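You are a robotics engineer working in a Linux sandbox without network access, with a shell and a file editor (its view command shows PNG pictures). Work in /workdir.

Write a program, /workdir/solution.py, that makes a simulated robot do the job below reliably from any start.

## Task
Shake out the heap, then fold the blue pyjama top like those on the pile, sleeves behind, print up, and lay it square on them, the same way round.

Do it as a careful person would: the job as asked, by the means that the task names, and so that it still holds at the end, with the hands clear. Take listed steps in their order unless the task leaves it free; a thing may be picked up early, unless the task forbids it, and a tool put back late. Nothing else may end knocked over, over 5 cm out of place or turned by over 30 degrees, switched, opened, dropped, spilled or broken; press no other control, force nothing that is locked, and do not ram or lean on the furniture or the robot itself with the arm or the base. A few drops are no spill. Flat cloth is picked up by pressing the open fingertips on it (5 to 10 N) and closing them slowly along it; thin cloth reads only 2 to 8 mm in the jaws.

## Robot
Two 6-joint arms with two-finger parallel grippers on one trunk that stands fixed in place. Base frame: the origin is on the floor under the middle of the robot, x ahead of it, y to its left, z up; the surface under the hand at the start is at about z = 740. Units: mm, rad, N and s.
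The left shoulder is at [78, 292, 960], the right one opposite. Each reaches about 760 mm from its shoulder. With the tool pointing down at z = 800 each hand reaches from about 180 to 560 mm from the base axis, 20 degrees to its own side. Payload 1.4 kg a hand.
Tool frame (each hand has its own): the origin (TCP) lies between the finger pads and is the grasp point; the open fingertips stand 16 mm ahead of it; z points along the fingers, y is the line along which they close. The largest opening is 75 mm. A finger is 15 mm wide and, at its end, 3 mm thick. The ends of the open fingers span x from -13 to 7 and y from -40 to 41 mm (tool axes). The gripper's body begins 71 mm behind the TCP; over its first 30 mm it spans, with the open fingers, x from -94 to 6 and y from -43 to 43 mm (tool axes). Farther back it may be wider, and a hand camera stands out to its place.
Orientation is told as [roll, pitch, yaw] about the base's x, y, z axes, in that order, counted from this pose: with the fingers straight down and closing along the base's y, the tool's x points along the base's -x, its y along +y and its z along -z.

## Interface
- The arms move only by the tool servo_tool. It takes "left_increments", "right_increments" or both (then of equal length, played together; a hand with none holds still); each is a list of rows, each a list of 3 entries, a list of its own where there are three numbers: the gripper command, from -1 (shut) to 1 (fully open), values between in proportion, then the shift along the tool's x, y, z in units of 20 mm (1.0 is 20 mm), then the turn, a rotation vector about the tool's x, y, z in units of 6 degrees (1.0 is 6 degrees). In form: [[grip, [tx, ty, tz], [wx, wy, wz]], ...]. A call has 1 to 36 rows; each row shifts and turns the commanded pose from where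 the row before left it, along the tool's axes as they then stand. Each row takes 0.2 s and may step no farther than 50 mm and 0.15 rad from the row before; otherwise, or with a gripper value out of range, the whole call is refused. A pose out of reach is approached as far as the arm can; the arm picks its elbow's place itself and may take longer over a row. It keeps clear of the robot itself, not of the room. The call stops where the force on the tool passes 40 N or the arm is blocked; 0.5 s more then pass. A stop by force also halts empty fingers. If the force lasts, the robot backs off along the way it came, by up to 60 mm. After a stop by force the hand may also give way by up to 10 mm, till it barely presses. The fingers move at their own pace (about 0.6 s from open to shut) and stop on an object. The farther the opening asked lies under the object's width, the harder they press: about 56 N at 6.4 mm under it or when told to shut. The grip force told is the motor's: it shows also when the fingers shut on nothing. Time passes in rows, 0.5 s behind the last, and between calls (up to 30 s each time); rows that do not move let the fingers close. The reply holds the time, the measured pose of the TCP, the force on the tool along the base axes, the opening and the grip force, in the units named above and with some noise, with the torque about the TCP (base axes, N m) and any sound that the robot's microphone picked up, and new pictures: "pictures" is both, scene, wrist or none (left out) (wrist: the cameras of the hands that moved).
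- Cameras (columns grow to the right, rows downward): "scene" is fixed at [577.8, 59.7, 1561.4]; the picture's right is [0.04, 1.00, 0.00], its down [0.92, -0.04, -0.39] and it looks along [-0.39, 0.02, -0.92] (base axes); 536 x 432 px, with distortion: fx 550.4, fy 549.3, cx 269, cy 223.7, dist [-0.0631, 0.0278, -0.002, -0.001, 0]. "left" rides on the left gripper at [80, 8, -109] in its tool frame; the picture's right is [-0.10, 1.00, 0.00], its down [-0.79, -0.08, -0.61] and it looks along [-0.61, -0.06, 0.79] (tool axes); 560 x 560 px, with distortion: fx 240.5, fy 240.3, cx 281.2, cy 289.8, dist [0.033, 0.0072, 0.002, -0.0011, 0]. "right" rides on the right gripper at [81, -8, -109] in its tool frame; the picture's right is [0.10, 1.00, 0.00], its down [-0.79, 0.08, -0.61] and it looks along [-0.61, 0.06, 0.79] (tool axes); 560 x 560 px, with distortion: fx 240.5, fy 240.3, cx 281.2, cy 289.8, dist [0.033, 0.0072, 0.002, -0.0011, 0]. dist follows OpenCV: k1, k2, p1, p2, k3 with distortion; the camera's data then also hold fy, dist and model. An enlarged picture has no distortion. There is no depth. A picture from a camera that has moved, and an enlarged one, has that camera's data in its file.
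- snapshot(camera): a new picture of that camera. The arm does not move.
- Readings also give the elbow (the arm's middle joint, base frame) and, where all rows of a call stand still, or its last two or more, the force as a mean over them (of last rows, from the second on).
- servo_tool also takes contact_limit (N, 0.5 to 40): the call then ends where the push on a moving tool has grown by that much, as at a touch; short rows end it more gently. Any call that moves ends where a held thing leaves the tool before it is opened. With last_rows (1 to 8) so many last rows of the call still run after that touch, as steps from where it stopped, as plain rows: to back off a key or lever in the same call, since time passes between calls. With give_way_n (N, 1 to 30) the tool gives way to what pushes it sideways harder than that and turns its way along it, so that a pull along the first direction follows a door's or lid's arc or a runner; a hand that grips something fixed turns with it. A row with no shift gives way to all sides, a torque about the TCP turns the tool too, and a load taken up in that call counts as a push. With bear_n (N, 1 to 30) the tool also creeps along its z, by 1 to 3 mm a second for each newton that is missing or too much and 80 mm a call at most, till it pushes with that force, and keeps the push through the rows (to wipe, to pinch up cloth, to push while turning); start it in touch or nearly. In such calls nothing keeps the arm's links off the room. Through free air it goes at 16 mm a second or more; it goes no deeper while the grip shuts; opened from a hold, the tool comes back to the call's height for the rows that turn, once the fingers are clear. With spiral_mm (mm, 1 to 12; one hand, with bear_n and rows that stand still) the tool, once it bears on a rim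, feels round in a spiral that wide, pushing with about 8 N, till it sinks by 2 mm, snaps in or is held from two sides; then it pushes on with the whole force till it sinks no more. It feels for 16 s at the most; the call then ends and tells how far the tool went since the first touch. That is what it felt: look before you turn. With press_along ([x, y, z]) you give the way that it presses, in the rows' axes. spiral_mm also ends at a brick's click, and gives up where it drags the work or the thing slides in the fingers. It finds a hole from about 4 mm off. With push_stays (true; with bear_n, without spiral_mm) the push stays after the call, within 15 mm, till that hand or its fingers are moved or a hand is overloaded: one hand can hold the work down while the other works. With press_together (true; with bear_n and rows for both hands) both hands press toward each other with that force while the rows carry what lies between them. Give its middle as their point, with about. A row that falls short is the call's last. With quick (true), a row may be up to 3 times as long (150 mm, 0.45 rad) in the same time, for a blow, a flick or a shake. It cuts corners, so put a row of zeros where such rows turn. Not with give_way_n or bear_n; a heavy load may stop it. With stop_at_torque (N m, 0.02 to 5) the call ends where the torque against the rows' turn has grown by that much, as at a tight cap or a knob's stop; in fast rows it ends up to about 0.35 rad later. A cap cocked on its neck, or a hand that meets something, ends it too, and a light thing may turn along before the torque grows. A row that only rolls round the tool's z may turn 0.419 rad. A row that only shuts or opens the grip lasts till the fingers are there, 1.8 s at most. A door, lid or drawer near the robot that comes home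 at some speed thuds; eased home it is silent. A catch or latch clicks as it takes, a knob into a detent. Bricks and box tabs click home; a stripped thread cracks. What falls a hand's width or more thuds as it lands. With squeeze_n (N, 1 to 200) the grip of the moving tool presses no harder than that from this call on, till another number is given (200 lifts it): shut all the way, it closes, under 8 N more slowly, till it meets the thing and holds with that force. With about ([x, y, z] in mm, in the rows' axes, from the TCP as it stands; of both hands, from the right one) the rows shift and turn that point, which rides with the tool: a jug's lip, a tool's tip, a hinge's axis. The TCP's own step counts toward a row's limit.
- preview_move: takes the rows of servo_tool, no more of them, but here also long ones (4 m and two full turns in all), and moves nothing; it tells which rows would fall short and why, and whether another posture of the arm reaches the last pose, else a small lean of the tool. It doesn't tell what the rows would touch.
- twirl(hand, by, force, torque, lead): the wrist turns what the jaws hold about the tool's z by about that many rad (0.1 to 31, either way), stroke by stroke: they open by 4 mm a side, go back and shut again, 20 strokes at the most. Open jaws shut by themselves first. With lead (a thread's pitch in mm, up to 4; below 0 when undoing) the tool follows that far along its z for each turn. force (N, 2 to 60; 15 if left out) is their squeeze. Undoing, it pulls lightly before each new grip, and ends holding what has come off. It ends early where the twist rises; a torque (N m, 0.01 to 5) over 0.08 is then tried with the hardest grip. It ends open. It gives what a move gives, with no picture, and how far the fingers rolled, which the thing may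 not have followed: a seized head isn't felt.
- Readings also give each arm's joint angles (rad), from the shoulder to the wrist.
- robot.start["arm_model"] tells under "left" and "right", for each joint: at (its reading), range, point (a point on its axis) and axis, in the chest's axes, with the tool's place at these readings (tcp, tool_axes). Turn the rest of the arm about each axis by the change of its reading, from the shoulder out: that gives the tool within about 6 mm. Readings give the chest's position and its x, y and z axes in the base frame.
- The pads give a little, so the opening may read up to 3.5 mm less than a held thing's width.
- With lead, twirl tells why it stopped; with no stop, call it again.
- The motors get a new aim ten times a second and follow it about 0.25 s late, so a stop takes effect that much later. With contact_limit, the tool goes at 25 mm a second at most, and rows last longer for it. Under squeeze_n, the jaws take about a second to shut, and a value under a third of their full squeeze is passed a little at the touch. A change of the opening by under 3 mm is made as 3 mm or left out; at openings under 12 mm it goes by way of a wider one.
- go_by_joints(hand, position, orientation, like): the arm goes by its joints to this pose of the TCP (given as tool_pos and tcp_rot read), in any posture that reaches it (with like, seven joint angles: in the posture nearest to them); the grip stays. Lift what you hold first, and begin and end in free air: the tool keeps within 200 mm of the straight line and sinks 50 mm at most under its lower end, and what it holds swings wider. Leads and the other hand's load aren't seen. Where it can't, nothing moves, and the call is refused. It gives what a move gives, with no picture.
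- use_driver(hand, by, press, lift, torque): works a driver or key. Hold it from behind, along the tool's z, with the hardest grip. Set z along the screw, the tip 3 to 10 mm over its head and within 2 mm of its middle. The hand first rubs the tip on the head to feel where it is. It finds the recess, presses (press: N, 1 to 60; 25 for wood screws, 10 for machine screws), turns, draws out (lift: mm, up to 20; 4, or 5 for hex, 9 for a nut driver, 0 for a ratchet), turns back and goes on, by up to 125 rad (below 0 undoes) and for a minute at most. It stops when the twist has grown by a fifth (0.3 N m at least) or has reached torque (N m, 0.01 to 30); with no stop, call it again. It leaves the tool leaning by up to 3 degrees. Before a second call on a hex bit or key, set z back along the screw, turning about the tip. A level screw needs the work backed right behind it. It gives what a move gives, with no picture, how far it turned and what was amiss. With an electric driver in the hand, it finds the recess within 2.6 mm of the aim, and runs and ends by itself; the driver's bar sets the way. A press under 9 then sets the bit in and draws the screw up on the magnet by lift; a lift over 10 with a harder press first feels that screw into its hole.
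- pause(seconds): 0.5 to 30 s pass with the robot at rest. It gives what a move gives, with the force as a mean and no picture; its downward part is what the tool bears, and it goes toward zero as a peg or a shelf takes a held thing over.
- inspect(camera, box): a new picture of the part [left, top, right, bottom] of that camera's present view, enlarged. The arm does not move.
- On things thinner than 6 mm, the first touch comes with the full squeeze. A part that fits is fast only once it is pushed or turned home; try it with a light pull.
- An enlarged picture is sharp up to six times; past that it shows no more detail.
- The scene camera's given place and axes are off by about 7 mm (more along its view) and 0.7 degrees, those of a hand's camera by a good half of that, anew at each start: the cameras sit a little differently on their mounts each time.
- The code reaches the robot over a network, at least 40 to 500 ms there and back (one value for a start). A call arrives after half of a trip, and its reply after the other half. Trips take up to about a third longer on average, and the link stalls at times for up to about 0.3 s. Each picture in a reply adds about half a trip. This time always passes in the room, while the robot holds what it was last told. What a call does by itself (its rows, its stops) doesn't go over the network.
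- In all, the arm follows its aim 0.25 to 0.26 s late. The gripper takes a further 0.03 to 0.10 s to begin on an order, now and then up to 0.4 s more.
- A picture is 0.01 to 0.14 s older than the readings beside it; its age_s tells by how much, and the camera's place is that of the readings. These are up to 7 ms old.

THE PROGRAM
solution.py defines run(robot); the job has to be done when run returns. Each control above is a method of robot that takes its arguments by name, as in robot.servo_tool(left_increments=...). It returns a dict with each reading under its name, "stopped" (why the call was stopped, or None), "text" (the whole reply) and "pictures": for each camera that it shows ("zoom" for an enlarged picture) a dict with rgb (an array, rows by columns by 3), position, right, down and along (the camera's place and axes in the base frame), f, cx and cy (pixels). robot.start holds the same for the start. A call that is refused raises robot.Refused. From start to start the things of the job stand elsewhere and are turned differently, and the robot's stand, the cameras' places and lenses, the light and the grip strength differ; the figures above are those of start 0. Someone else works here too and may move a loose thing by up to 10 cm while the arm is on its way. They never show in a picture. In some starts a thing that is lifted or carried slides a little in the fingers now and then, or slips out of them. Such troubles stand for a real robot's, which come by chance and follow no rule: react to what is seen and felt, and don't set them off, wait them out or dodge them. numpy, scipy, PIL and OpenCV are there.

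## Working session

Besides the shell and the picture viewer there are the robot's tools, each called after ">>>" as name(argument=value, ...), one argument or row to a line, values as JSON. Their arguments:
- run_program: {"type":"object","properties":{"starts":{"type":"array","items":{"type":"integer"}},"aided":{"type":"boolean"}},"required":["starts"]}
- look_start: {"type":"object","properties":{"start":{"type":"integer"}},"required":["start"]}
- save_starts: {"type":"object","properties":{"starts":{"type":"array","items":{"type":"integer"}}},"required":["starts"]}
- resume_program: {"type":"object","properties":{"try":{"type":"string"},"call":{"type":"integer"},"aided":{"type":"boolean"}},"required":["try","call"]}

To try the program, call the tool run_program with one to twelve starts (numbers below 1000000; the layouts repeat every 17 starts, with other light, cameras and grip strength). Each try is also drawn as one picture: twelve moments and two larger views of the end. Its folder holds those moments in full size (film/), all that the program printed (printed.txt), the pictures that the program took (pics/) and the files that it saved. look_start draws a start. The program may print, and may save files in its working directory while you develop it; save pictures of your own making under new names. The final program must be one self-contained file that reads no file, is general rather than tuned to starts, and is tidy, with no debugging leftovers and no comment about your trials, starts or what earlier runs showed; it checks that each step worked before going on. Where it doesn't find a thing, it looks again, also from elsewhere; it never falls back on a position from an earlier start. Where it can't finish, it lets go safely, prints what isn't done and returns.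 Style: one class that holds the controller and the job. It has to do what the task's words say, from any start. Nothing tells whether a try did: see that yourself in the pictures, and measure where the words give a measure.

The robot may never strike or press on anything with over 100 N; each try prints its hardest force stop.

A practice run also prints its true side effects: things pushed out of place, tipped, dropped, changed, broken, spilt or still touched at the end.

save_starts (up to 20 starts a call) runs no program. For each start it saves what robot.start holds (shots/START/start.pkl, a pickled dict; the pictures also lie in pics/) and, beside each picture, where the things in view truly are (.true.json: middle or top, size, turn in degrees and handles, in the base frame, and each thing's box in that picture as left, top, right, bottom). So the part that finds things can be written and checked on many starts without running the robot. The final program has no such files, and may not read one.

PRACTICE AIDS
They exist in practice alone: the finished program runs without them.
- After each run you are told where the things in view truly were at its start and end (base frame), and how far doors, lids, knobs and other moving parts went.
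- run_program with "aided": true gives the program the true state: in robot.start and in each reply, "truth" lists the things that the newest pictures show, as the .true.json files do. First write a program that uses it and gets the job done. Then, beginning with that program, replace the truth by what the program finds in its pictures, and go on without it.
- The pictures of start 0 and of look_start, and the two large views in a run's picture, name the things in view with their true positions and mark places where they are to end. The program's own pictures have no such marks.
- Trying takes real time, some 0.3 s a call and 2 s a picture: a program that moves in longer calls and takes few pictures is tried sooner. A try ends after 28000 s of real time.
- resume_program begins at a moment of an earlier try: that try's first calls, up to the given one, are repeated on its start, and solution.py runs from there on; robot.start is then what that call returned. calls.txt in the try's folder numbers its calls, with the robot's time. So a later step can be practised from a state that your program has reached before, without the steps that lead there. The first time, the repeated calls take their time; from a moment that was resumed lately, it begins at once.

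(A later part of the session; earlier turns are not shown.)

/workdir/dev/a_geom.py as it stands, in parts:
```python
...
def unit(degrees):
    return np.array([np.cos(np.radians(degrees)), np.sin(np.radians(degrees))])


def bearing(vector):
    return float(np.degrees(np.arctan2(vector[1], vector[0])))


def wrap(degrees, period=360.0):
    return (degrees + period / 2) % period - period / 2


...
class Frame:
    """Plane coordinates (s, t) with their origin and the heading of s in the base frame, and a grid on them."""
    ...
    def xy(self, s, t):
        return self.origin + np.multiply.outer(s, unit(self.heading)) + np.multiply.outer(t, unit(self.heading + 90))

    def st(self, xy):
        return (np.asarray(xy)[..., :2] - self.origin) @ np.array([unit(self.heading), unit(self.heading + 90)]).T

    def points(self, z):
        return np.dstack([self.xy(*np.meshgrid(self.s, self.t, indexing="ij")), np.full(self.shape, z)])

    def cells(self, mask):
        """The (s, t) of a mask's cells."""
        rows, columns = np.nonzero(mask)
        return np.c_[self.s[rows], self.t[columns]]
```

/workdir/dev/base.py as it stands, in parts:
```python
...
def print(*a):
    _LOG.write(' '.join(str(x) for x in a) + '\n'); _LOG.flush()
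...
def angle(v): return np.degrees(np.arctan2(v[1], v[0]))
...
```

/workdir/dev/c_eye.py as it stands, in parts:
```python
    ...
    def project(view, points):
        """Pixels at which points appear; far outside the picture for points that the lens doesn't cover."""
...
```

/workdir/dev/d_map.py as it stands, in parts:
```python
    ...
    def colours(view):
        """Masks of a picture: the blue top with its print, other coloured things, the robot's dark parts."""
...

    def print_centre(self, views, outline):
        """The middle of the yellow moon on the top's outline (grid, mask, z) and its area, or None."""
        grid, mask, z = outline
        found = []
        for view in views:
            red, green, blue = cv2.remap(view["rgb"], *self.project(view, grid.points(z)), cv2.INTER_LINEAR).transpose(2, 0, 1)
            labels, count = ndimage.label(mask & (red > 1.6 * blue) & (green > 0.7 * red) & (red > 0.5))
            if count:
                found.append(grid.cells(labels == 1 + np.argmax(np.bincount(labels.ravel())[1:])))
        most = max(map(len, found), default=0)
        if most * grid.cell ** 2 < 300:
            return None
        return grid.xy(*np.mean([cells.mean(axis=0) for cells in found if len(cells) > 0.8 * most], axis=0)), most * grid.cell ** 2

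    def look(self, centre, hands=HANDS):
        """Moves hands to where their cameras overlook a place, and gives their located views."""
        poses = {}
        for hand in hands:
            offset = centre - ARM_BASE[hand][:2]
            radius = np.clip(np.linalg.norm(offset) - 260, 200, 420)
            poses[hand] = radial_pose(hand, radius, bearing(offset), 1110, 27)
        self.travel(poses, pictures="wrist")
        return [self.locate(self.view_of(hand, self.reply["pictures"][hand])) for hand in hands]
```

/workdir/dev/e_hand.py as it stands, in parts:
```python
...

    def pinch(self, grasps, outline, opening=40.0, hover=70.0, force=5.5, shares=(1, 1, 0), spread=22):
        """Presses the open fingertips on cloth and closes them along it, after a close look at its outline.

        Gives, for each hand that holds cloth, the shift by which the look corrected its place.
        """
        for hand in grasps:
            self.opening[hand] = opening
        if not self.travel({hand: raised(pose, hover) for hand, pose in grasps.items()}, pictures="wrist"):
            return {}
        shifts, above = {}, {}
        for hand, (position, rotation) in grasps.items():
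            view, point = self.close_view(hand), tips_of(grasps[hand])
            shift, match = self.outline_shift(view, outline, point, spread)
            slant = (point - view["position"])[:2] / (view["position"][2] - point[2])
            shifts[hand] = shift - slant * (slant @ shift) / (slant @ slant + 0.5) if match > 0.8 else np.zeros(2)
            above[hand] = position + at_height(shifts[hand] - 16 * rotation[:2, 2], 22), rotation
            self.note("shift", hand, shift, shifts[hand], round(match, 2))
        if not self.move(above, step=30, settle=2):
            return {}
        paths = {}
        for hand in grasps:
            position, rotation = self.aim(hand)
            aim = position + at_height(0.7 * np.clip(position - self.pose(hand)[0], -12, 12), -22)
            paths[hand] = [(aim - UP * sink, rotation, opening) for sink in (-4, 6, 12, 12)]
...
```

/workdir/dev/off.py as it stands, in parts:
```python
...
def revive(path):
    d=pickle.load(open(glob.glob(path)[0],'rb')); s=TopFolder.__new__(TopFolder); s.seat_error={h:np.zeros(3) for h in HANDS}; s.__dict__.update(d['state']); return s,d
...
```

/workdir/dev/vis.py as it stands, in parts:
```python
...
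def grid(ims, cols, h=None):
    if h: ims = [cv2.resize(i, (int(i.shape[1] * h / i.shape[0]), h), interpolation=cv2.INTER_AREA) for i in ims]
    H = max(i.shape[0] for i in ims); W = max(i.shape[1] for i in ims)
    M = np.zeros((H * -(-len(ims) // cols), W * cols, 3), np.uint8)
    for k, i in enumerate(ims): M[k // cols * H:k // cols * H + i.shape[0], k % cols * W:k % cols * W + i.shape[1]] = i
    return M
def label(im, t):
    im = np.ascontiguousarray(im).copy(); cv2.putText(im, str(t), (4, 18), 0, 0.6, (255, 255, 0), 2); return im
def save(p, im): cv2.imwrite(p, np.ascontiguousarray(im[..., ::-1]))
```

View /workdir/tmp/a.png

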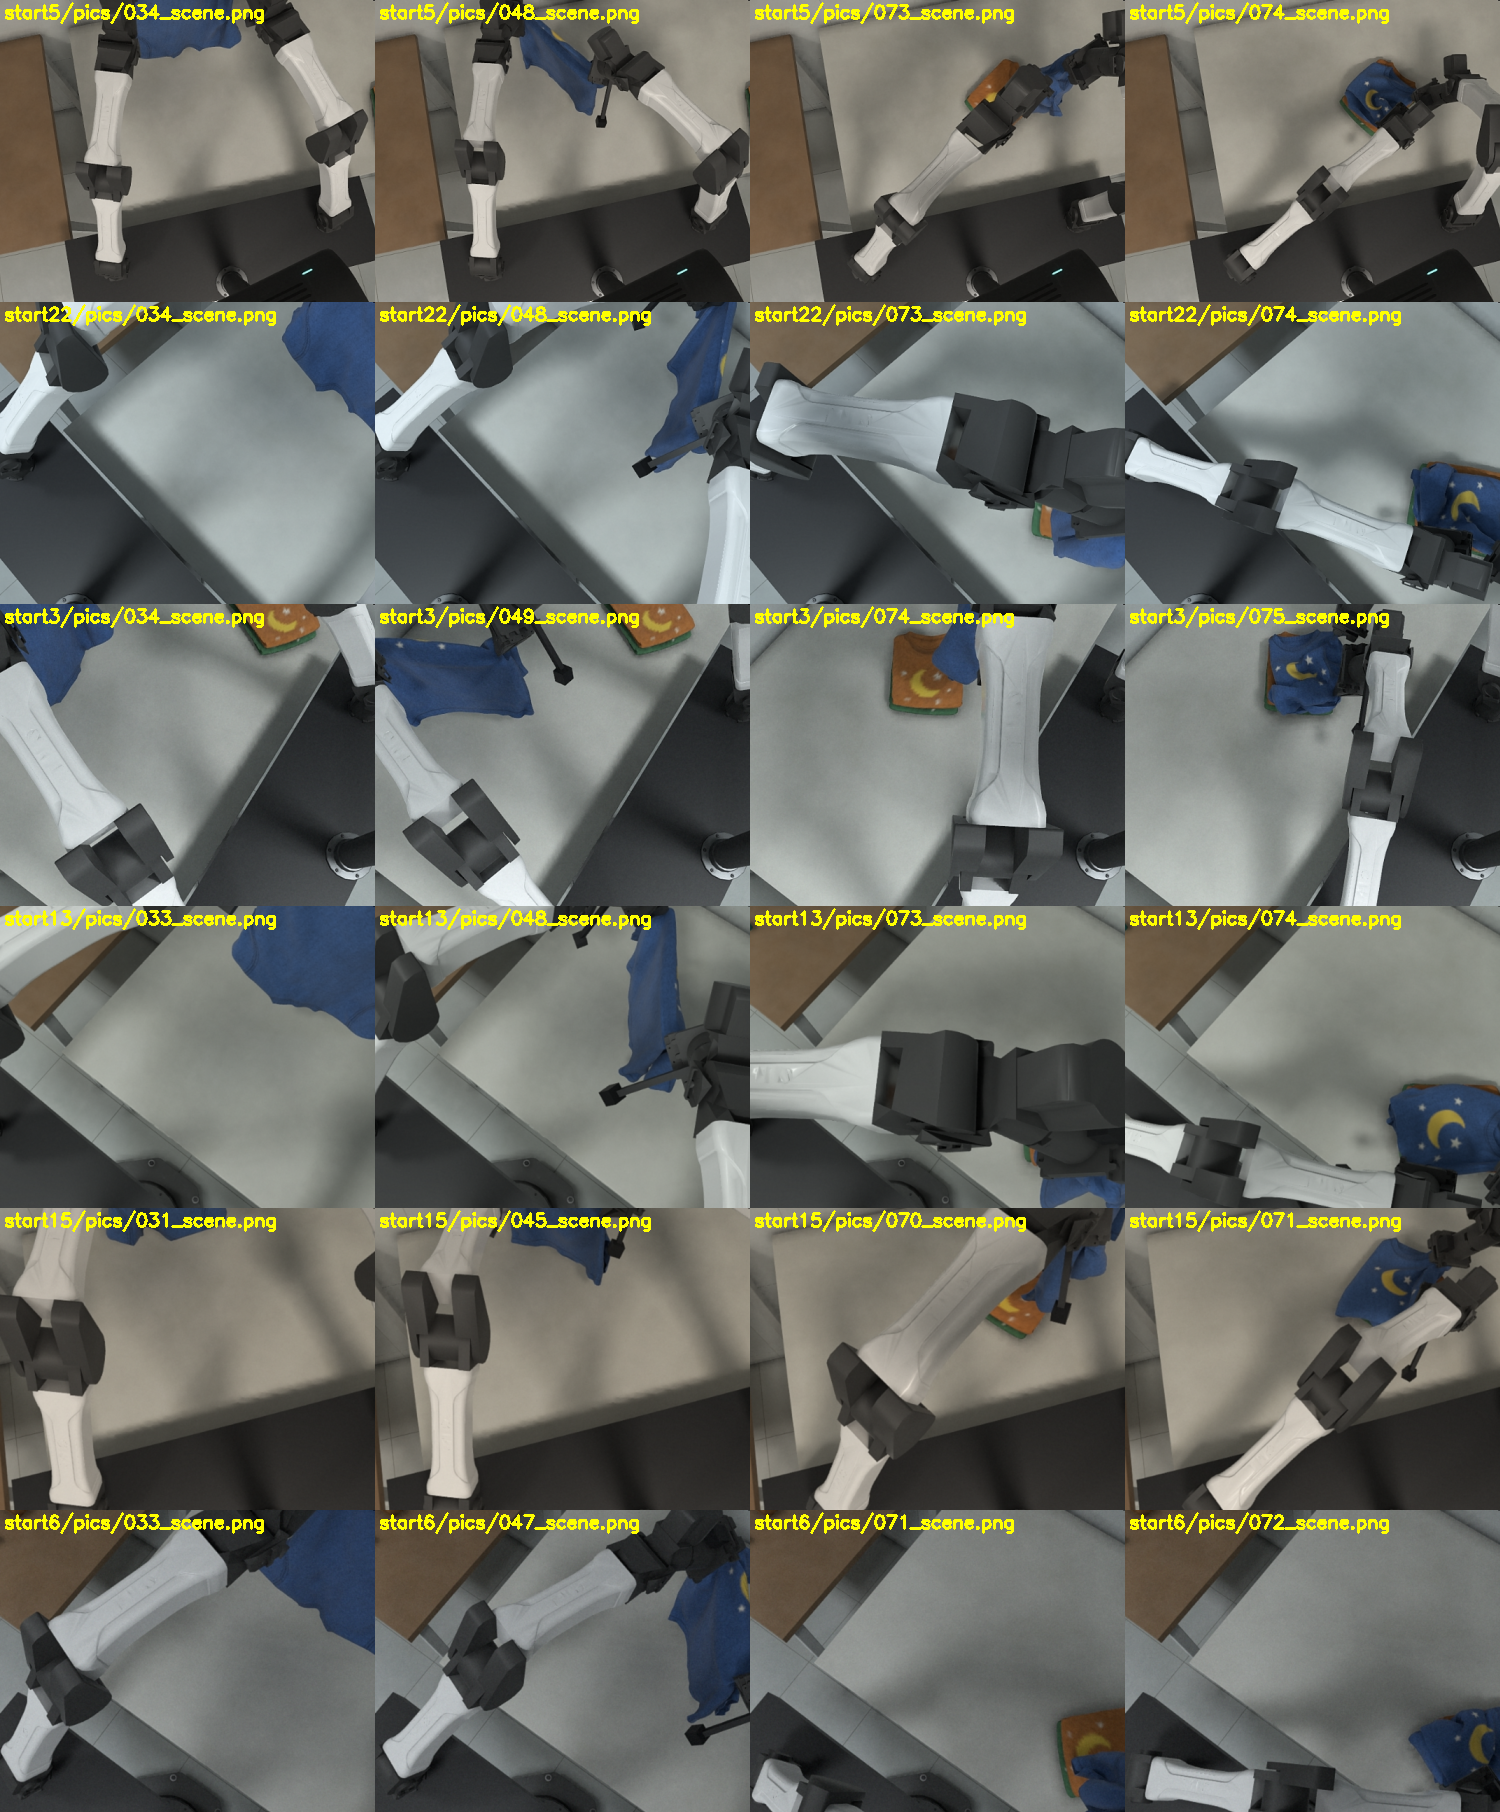

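```bash
cd /workdir; export OMP_NUM_THREADS=1; python3 dev/st.py 022 '3,5,11,14,15,20,22,28,8,13,4,6' 'flap' 1.6 6; for k in 3 5 11 14 15 20 22 28 8 13 4 6; do echo $k $(grep -E "^hem|^width" runs/022_start$k/log.txt | head -5| tr -d 'ary()' | sed 's/\.[0-9]*//g'); done
```

```text
3 width 420 411 width 460 448 width 500 484 hem [[584, 112], [ 570, -152]] 264 width 274 272
5 width 420 411 width 460 447 width 500 474 hem [[584, 106], [ 572, -162]] 268 width 278 265
11 width 420 410 width 460 445 width 500 474 hem [[586, 80], [ 562, -168]] 249 width 259 253
14 width 420 412 width 460 449 width 500 478 hem [[598, 92], [ 588, -168]] 260 width 270 266
15 width 420 396 hem [[538, 126], [ 586, -108]] 238 width 248 245 width 239 229 width 172 165
20 width 420 413 width 460 450 width 500 481 hem [[566, 110], [ 596, -144]] 255 width 265 257
22 width 420 412 width 460 444 width 500 474 hem [[586, 86], [ 578, -166]] 252 width 262 255
28 width 420 412 width 460 446 width 500 474 hem [[608, 96], [ 556, -158]] 259 width 269 265
8 width 420 413 width 460 447 width 500 474 hem [[548, 114], [ 536, -154]] 268 width 278 269
13 width 420 414 width 460 451 width 500 484 hem [[590, 120], [ 570, -126]] 246 width 256 250
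4 width 420 412 width 460 444 width 500 467 hem [[586, 100], [ 556, -156]] 257 width 267 259
6 width 420 413 width 460 450 width 500 478 hem [[554, 120], [ 596, -138]] 261 width 271 260
```

View /workdir/tmp/a.png

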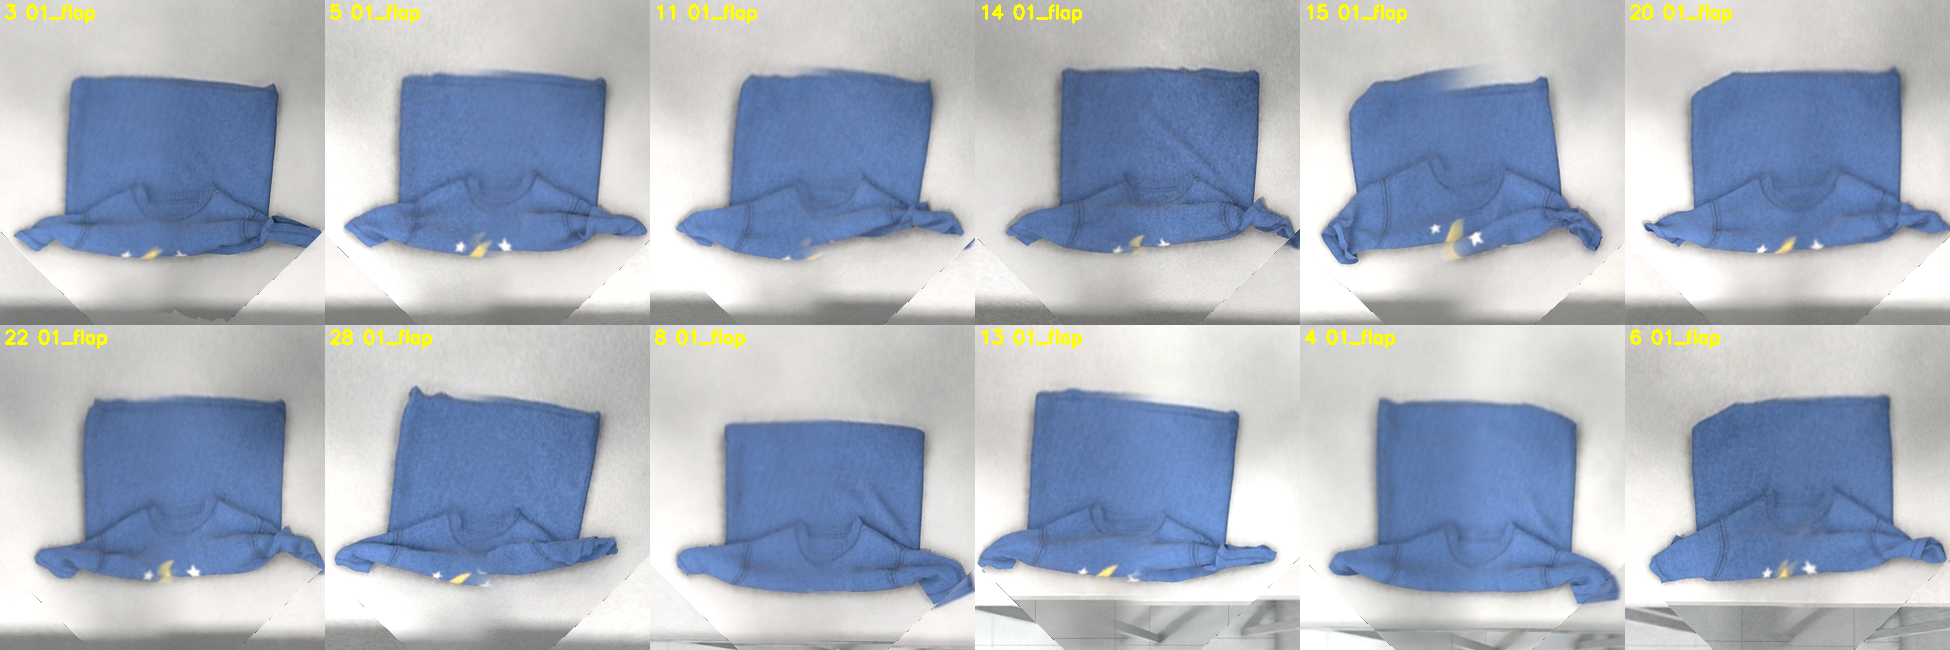

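```bash
cd /workdir; export OMP_NUM_THREADS=1; cat > tmp/v.py <<'E'
exec(open('/workdir/dev/off.py').read())
ims=[]
def blobs(s,v,G,z,kind):
    im=cv2.remap(v['rgb'],*s.project(v,G.points(z)),cv2.INTER_LINEAR); r,g,b=im.transpose(2,0,1)
    if kind=='blue':
        base=ndimage.binary_fill_holes((b>1.45*r)&(b>1.15*g)); pr=base&(r>0.8*b); moon=pr&(r>1.6*b)
    else:
        base=ndimage.binary_fill_holes((r>1.35*g)&(r>1.8*b)); pr=base&(g>0.74*r); moon=pr&(r>1.6*b)
    lab,n=ndimage.label(pr); out=[]
    for i in range(1,n+1):
        c=G.cells(lab==i)
        if len(c)*G.cell**2>25: out.append((c.mean(0),len(c)*G.cell**2))
    return im,sorted(out,key=lambda o:-o[1])
for k in (3,14,13,5):
    s,d=revive(f'runs/022_start{k}/*_pile.pkl'); G=Frame(*d['frame'],(-40,270),(-140,140),0.7)
    im,o=blobs(s,d['views'][0],G,782,'o'); print('pile',k,o[0],[(tuple((p-o[0][0]).round().astype(int).tolist()),int(a)) for p,a in o[1:]])
    im=(im.clip(0,2)**.8*235).clip(0,255).astype(np.uint8); c=lambda a,b:(int((b+140)/.7),int((a+40)/.7)); cv2.rectangle(im,c(0,-94.5),c(229,94.5),(255,0,0),1); ims.append(label(im[::-1,::-1],str(k)))
for k in (3,14,13,22):
    s,d=revive(f'runs/022_start{k}/*_flat.pkl'); t=[t for t in d['truth'] if 'blue' in t['name']][0]; oc=np.array(t['own_corners'])[:,:2]; n=np.array(t['neck'])[:2]
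    G=Frame(n,bearing(oc[:2].mean(0)-n),(-68,242),(-140,140),0.7)
    for v in d['views']:
        im,o=blobs(s,v,G,745,'blue'); print('flat',k,o[0],[(tuple((p-o[0][0]).round().astype(int).tolist()),int(a)) for p,a in o[1:]])
    im=(im.clip(0,2)**.8*235).clip(0,255).astype(np.uint8); ims.append(label(im[::-1,::-1],str(k)))
save('tmp/a.png',grid(ims,4))
E
python3 tmp/v.py
```

```text
pile 3 (array([163. ,  -9.1]), 2400.0199999999995) [((-28, 38), 343), ((-32, -45), 179), ((41, 39), 130), ((11, 64), 78), ((38, -33), 74)]
pile 14 (array([165.2,  -4.9]), 2325.5399999999995) [((-28, 38), 323), ((-33, -45), 161), ((42, 39), 120), ((13, 64), 72), ((39, -34), 67)]
pile 13 (array([166.7, -16.1]), 2319.1699999999996) [((-28, 38), 330), ((-32, -46), 172), ((40, 40), 115), ((10, 64), 73), ((38, -33), 60)]
pile 5 (array([174.8, -15.8]), 2302.0199999999995) [((-29, 38), 318), ((-32, -46), 167), ((40, 40), 114), ((9, 64), 68), ((39, -33), 48)]
flat 3 (array([143. , -19.1]), 2980.6699999999996) [((-28, 37), 259), ((-32, -46), 124), ((10, 68), 120), ((39, -31), 82), ((42, 42), 77)]
flat 3 (array([140.9,  -4.1]), 2791.5299999999997) [((-27, 37), 228), ((9, 67), 108), ((-31, -46), 98), ((38, -31), 73), ((41, 40), 55)]
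flat 14 (array([148.6,   4.3]), 2956.1699999999996) [((-26, 35), 232), ((-32, -48), 113), ((9, 69), 94), ((37, -31), 75), ((42, 42), 69)]
flat 14 (array([136.7,   1.6]), 2772.4199999999996) [((-25, 35), 221), ((9, 68), 103), ((-31, -48), 92), ((41, 42), 74), ((37, -30), 72)]
flat 13 (array([124.7, -22. ]), 2916.4799999999996) [((-26, 37), 243), ((11, 68), 111), ((-35, -44), 102), ((37, -32), 83), ((43, 41), 78)]
flat 13 (array([134.6, -11.9]), 2840.0399999999995) [((-25, 37), 215), ((-34, -47), 126), ((11, 67), 102), ((43, 41), 72), ((37, -31), 71)]
flat 22 (array([137.1,  -8.2]), 2979.2) [((-26, 35), 236), ((9, 69), 107), ((-30, -50), 106), ((41, 42), 75), ((36, -31), 74)]
flat 22 (array([128.4,  -4.1]), 2752.3299999999995) [((-25, 35), 224), ((9, 68), 103), ((-30, -49), 102), ((41, 42), 78), ((36, -31), 73)]
```

View /workdir/tmp/a.png

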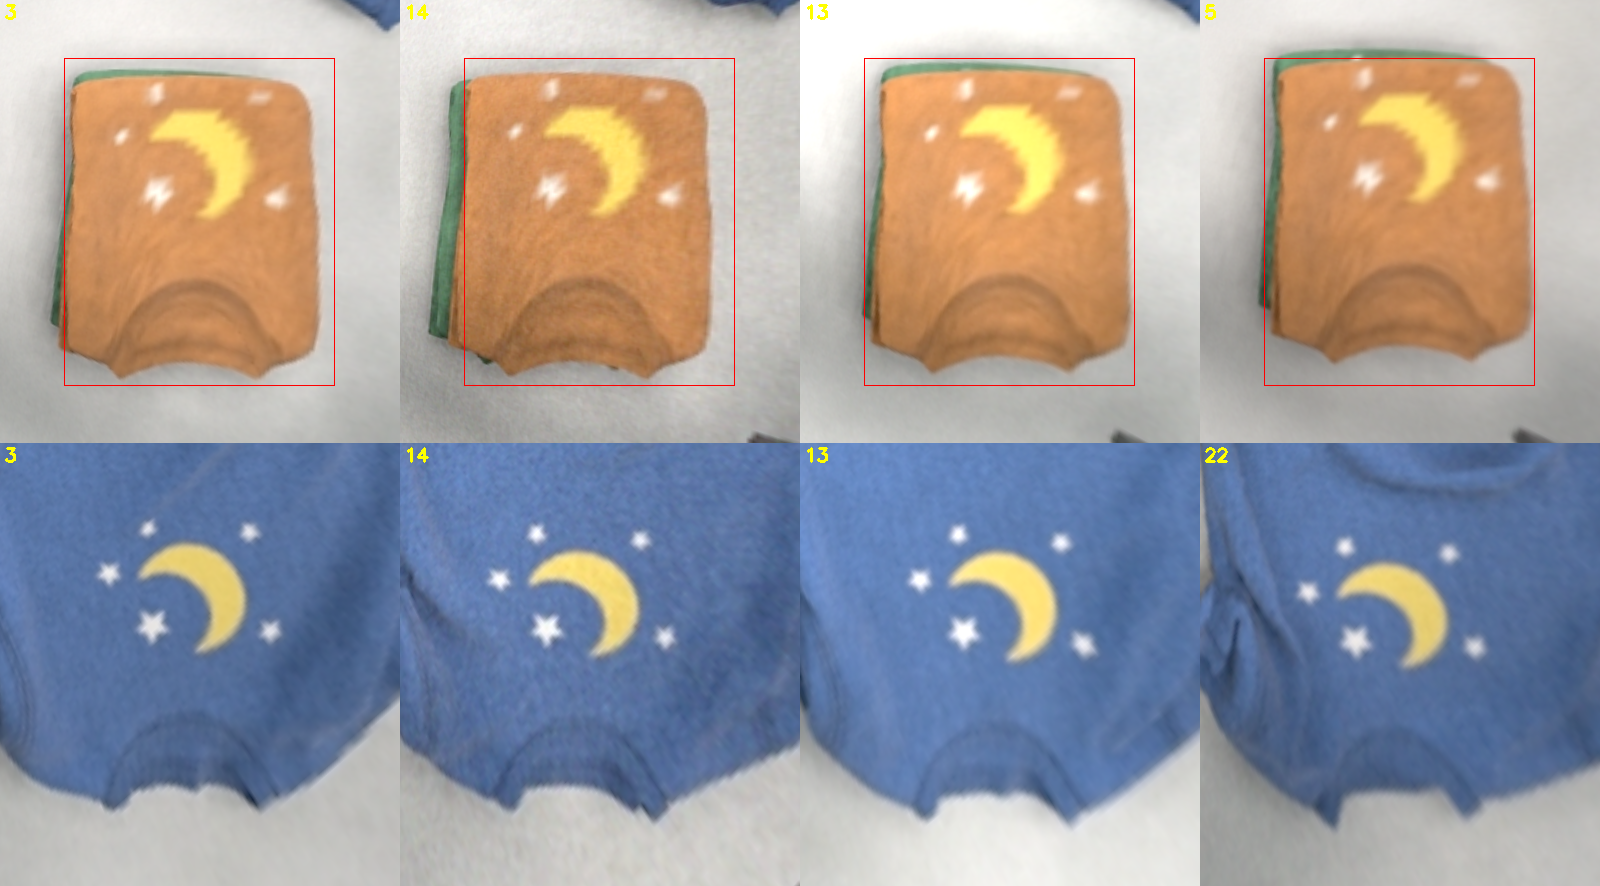

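```bash
cd /workdir; export OMP_NUM_THREADS=1; grep -n "push_plan" -B3 -A10 dev/exp5.py | head -50
python3 - <<'E'
p='dev/a_geom.py'; t=open(p).read()
t=t.replace('''UP = np''','''MOON = np.array([165.0, -10.0])  # (s, t) of the print's moon, and of its stars from there
STARS = np.array([[-27.0, 37.0], [-32.0, -46.0], [10.0, 67.0], [38.0, -31.0], [42.0, 41.0]])
UP = np''',1)
open(p,'w').write(t)
p='dev/d_map.py'; t=open(p).read()
i,j=t.index('    def print_centre'),t.index('    def look(self')
t=t[:i]+'''    def print_frame(self, view, near, z):
        """The garment's frame, from its print at height z near a point, or None if a view doesn't show it whole."""
        grid = Frame(near, 0, (-260, 260), (-260, 260), 1.25)
        u, v = self.project(view, grid.points(z))
        red, _, blue = cv2.remap(view["rgb"], u, v, cv2.INTER_LINEAR).transpose(2, 0, 1)
        top, _, dark = (cv2.remap(mask.astype(np.uint8), u, v, cv2.INTER_NEAREST) > 0 for mask in self.colours(view))
        labels, count = ndimage.label(top & ~dark & (red > 0.8 * blue))
        areas = np.bincount(labels.ravel())[1:] * grid.cell ** 2
        if count < 4 or not 2000 < areas.max() < 4000:
            return None
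        spots = np.array([grid.cells(labels == index + 1).mean(axis=0) for index in np.argsort(-areas)[:12]])
        seen, stars = (spots[1:] - spots[0]) @ [1, 1j], STARS @ [1, 1j]
        turned = np.exp(1j * np.radians(np.arange(0, 360, 3)))[:, None] * stars
        off = np.abs(turned[..., None] - seen)
        off = off[np.minimum(off.min(axis=2), 15).sum(axis=1).argmin()]
        found = off.min(axis=1) < 11
        if found.sum() < 3:
            return None
        heading = np.degrees(np.angle(np.vdot(stars[found], seen[off.argmin(axis=1)[found]])))
        return Frame(Frame(grid.xy(*spots[0]), heading).xy(*-MOON), heading)

'''+t[j:]
open(p,'w').write(t)
p='dev/e_hand.py'; t=open(p).read()
t=t.replace("shares=(1, 1, 0), spread=22):","shares=(1, 1, 0), spread=22, mark=None):")
t=t.replace('''            above[hand] = position''','''            seen = mark and self.print_frame(view, mark[0].xy(*MOON), mark[1])
            if seen:
                along = unit(mark[2])
                moved = seen.xy(*MOON) - mark[0].xy(*MOON)
                shifts[hand] = shifts[hand] + along * np.clip(along @ (moved - shifts[hand]), -25, 25)
                self.note("mark", moved, round(wrap(seen.heading - mark[0].heading), 1))
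            above[hand] = position''')
open(p,'w').write(t)
E
cat > tmp/v.py <<'E'
exec(open('/workdir/dev/off.py').read())
for k in (3,5,11,14,15,20,22,28,8,13,4,6):
  for n,z in (('flat',746),('hem',754),('end',812)):
    try: s,d=revive(f'runs/022_start{k}/*_{n}.pkl')
    except IndexError: continue
    t=[t for t in d['truth'] if 'blue' in t['name']][0]; F=Frame(*d['frame']); o=[]
    for v in d['views']:
        P=s.print_frame(v,F.xy(165,0),z); o.append(P and (P.st(np.array(t['neck'])).round().astype(int).tolist(),round(wrap(P.heading-F.heading))))
    print(k,n,o,end=' | ')
  print()
E
python3 tmp/v.py
```

```text
121-    s.park('left'); Q = s.over(Q.origin, 'end')
122-    for k in range(4):
123-        if np.linalg.norm(Q.origin - home.origin) < 12: break
124:        t0 = time.time(); way, to = s.push_plan(Q, home); s.log('push', Q.origin, Q.heading, '->', to.origin, to.heading, 'cpu', round(time.time() - t0, 1), way and [round(np.degrees(np.arccos(-p[1][2, 2]))) for p in way])
125-        if not way: break
126-        s.push_pile(way); Q = s.over(to.origin, 'end'); s.T('green')
127-    s.log('home', home.origin, home.heading)
128-B = dict(linset=10, lturn=-40, hin=(20, 22), x=270, lstep=48, T=92, mode='tip', sin=14, sopen=32, more=6, peak=0.8, sweep=0, spread=5, pit=220, hside=26, L=222, hopen=40, hpeak=0.85, tin=10, tside=22, tclose=0, topen=50, pt=30, press=22, keep=1, ropen=25)
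129-VAR = {3: dict(B, keep=0), 5: dict(B, sweep=25, press=30), 11: dict(B, mode='pit', keep=0, press=30), 14: dict(B, spread=12, tclose=45), 15: dict(B, sin=8, sopen=40, topen=70, tin=15),
130-       20: dict(B, mode='first', pit=240, tclose=90), 22: dict(B, mode='pit', pit=200, sweep=25, tin=5), 28: dict(B, sin=8, sweep=25, peak=0.6, hpeak=0.6, tclose=90, topen=35, tside=16, tin=16),
131-       8: dict(B, mode='pit', sin=8, spread=10, topen=35, keep=0.3), 13: dict(B, peak=1.0, hpeak=1.0, spread=0, topen=70, pt=45), 4: dict(B, mode='pit', pit=240, sweep=25, sin=8, pt=10), 6: dict(B, x=300, sweep=15, tclose=45, tside=14, topen=60)}
3 flat [([21, 10], 0), ([23, -5], 0)] | 3 hem [([7, 1], -1), ([25, -4], -1)] | 3 end [([40, 22], 15)] | 
5 flat [([20, 13], -4), ([27, 9], -4)] | 5 hem [None, None] | 5 end [([42, 52], 12)] | 
11 flat [([31, -22], -5), ([48, -26], -5)] | 11 hem [([38, -16], -9), ([52, 7], -7)] | 11 end [None] | 
14 flat [([16, -11], -4), ([27, -10], -4)] | 14 hem [([13, -19], 0), ([23, -12], 0)] | 14 end [([17, -1], 3)] | 
15 flat [([27, 1], 4), ([2, -6], 3)] | 15 hem [None, None] | 15 end [([9, -3], 13)] | 
20 flat [([23, -3], -1), ([28, -14], 0)] | 
22 flat [([27, 2], -5), ([36, -4], -5)] | 22 hem [([9, -7], -5), ([17, -12], -8)] | 22 end [([38, 18], -5)] | 
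28 flat [([8, 9], -7), ([29, 7], -9)] | 28 hem [([20, -11], -7), ([35, 3], -8)] | 28 end [None] | 
8 flat [None, None] | 
13 flat [([39, 10], 0), ([29, -1], 0)] | 13 hem [([21, 29], 0), ([16, 13], -1)] | 13 end [([7, 22], 1)] | 
4 flat [([33, 14], -5), ([36, 8], -5)] | 
6 flat [([19, 4], 4), ([21, 0], 3)] | 6 hem [None, None] | 6 end [None] | 
```

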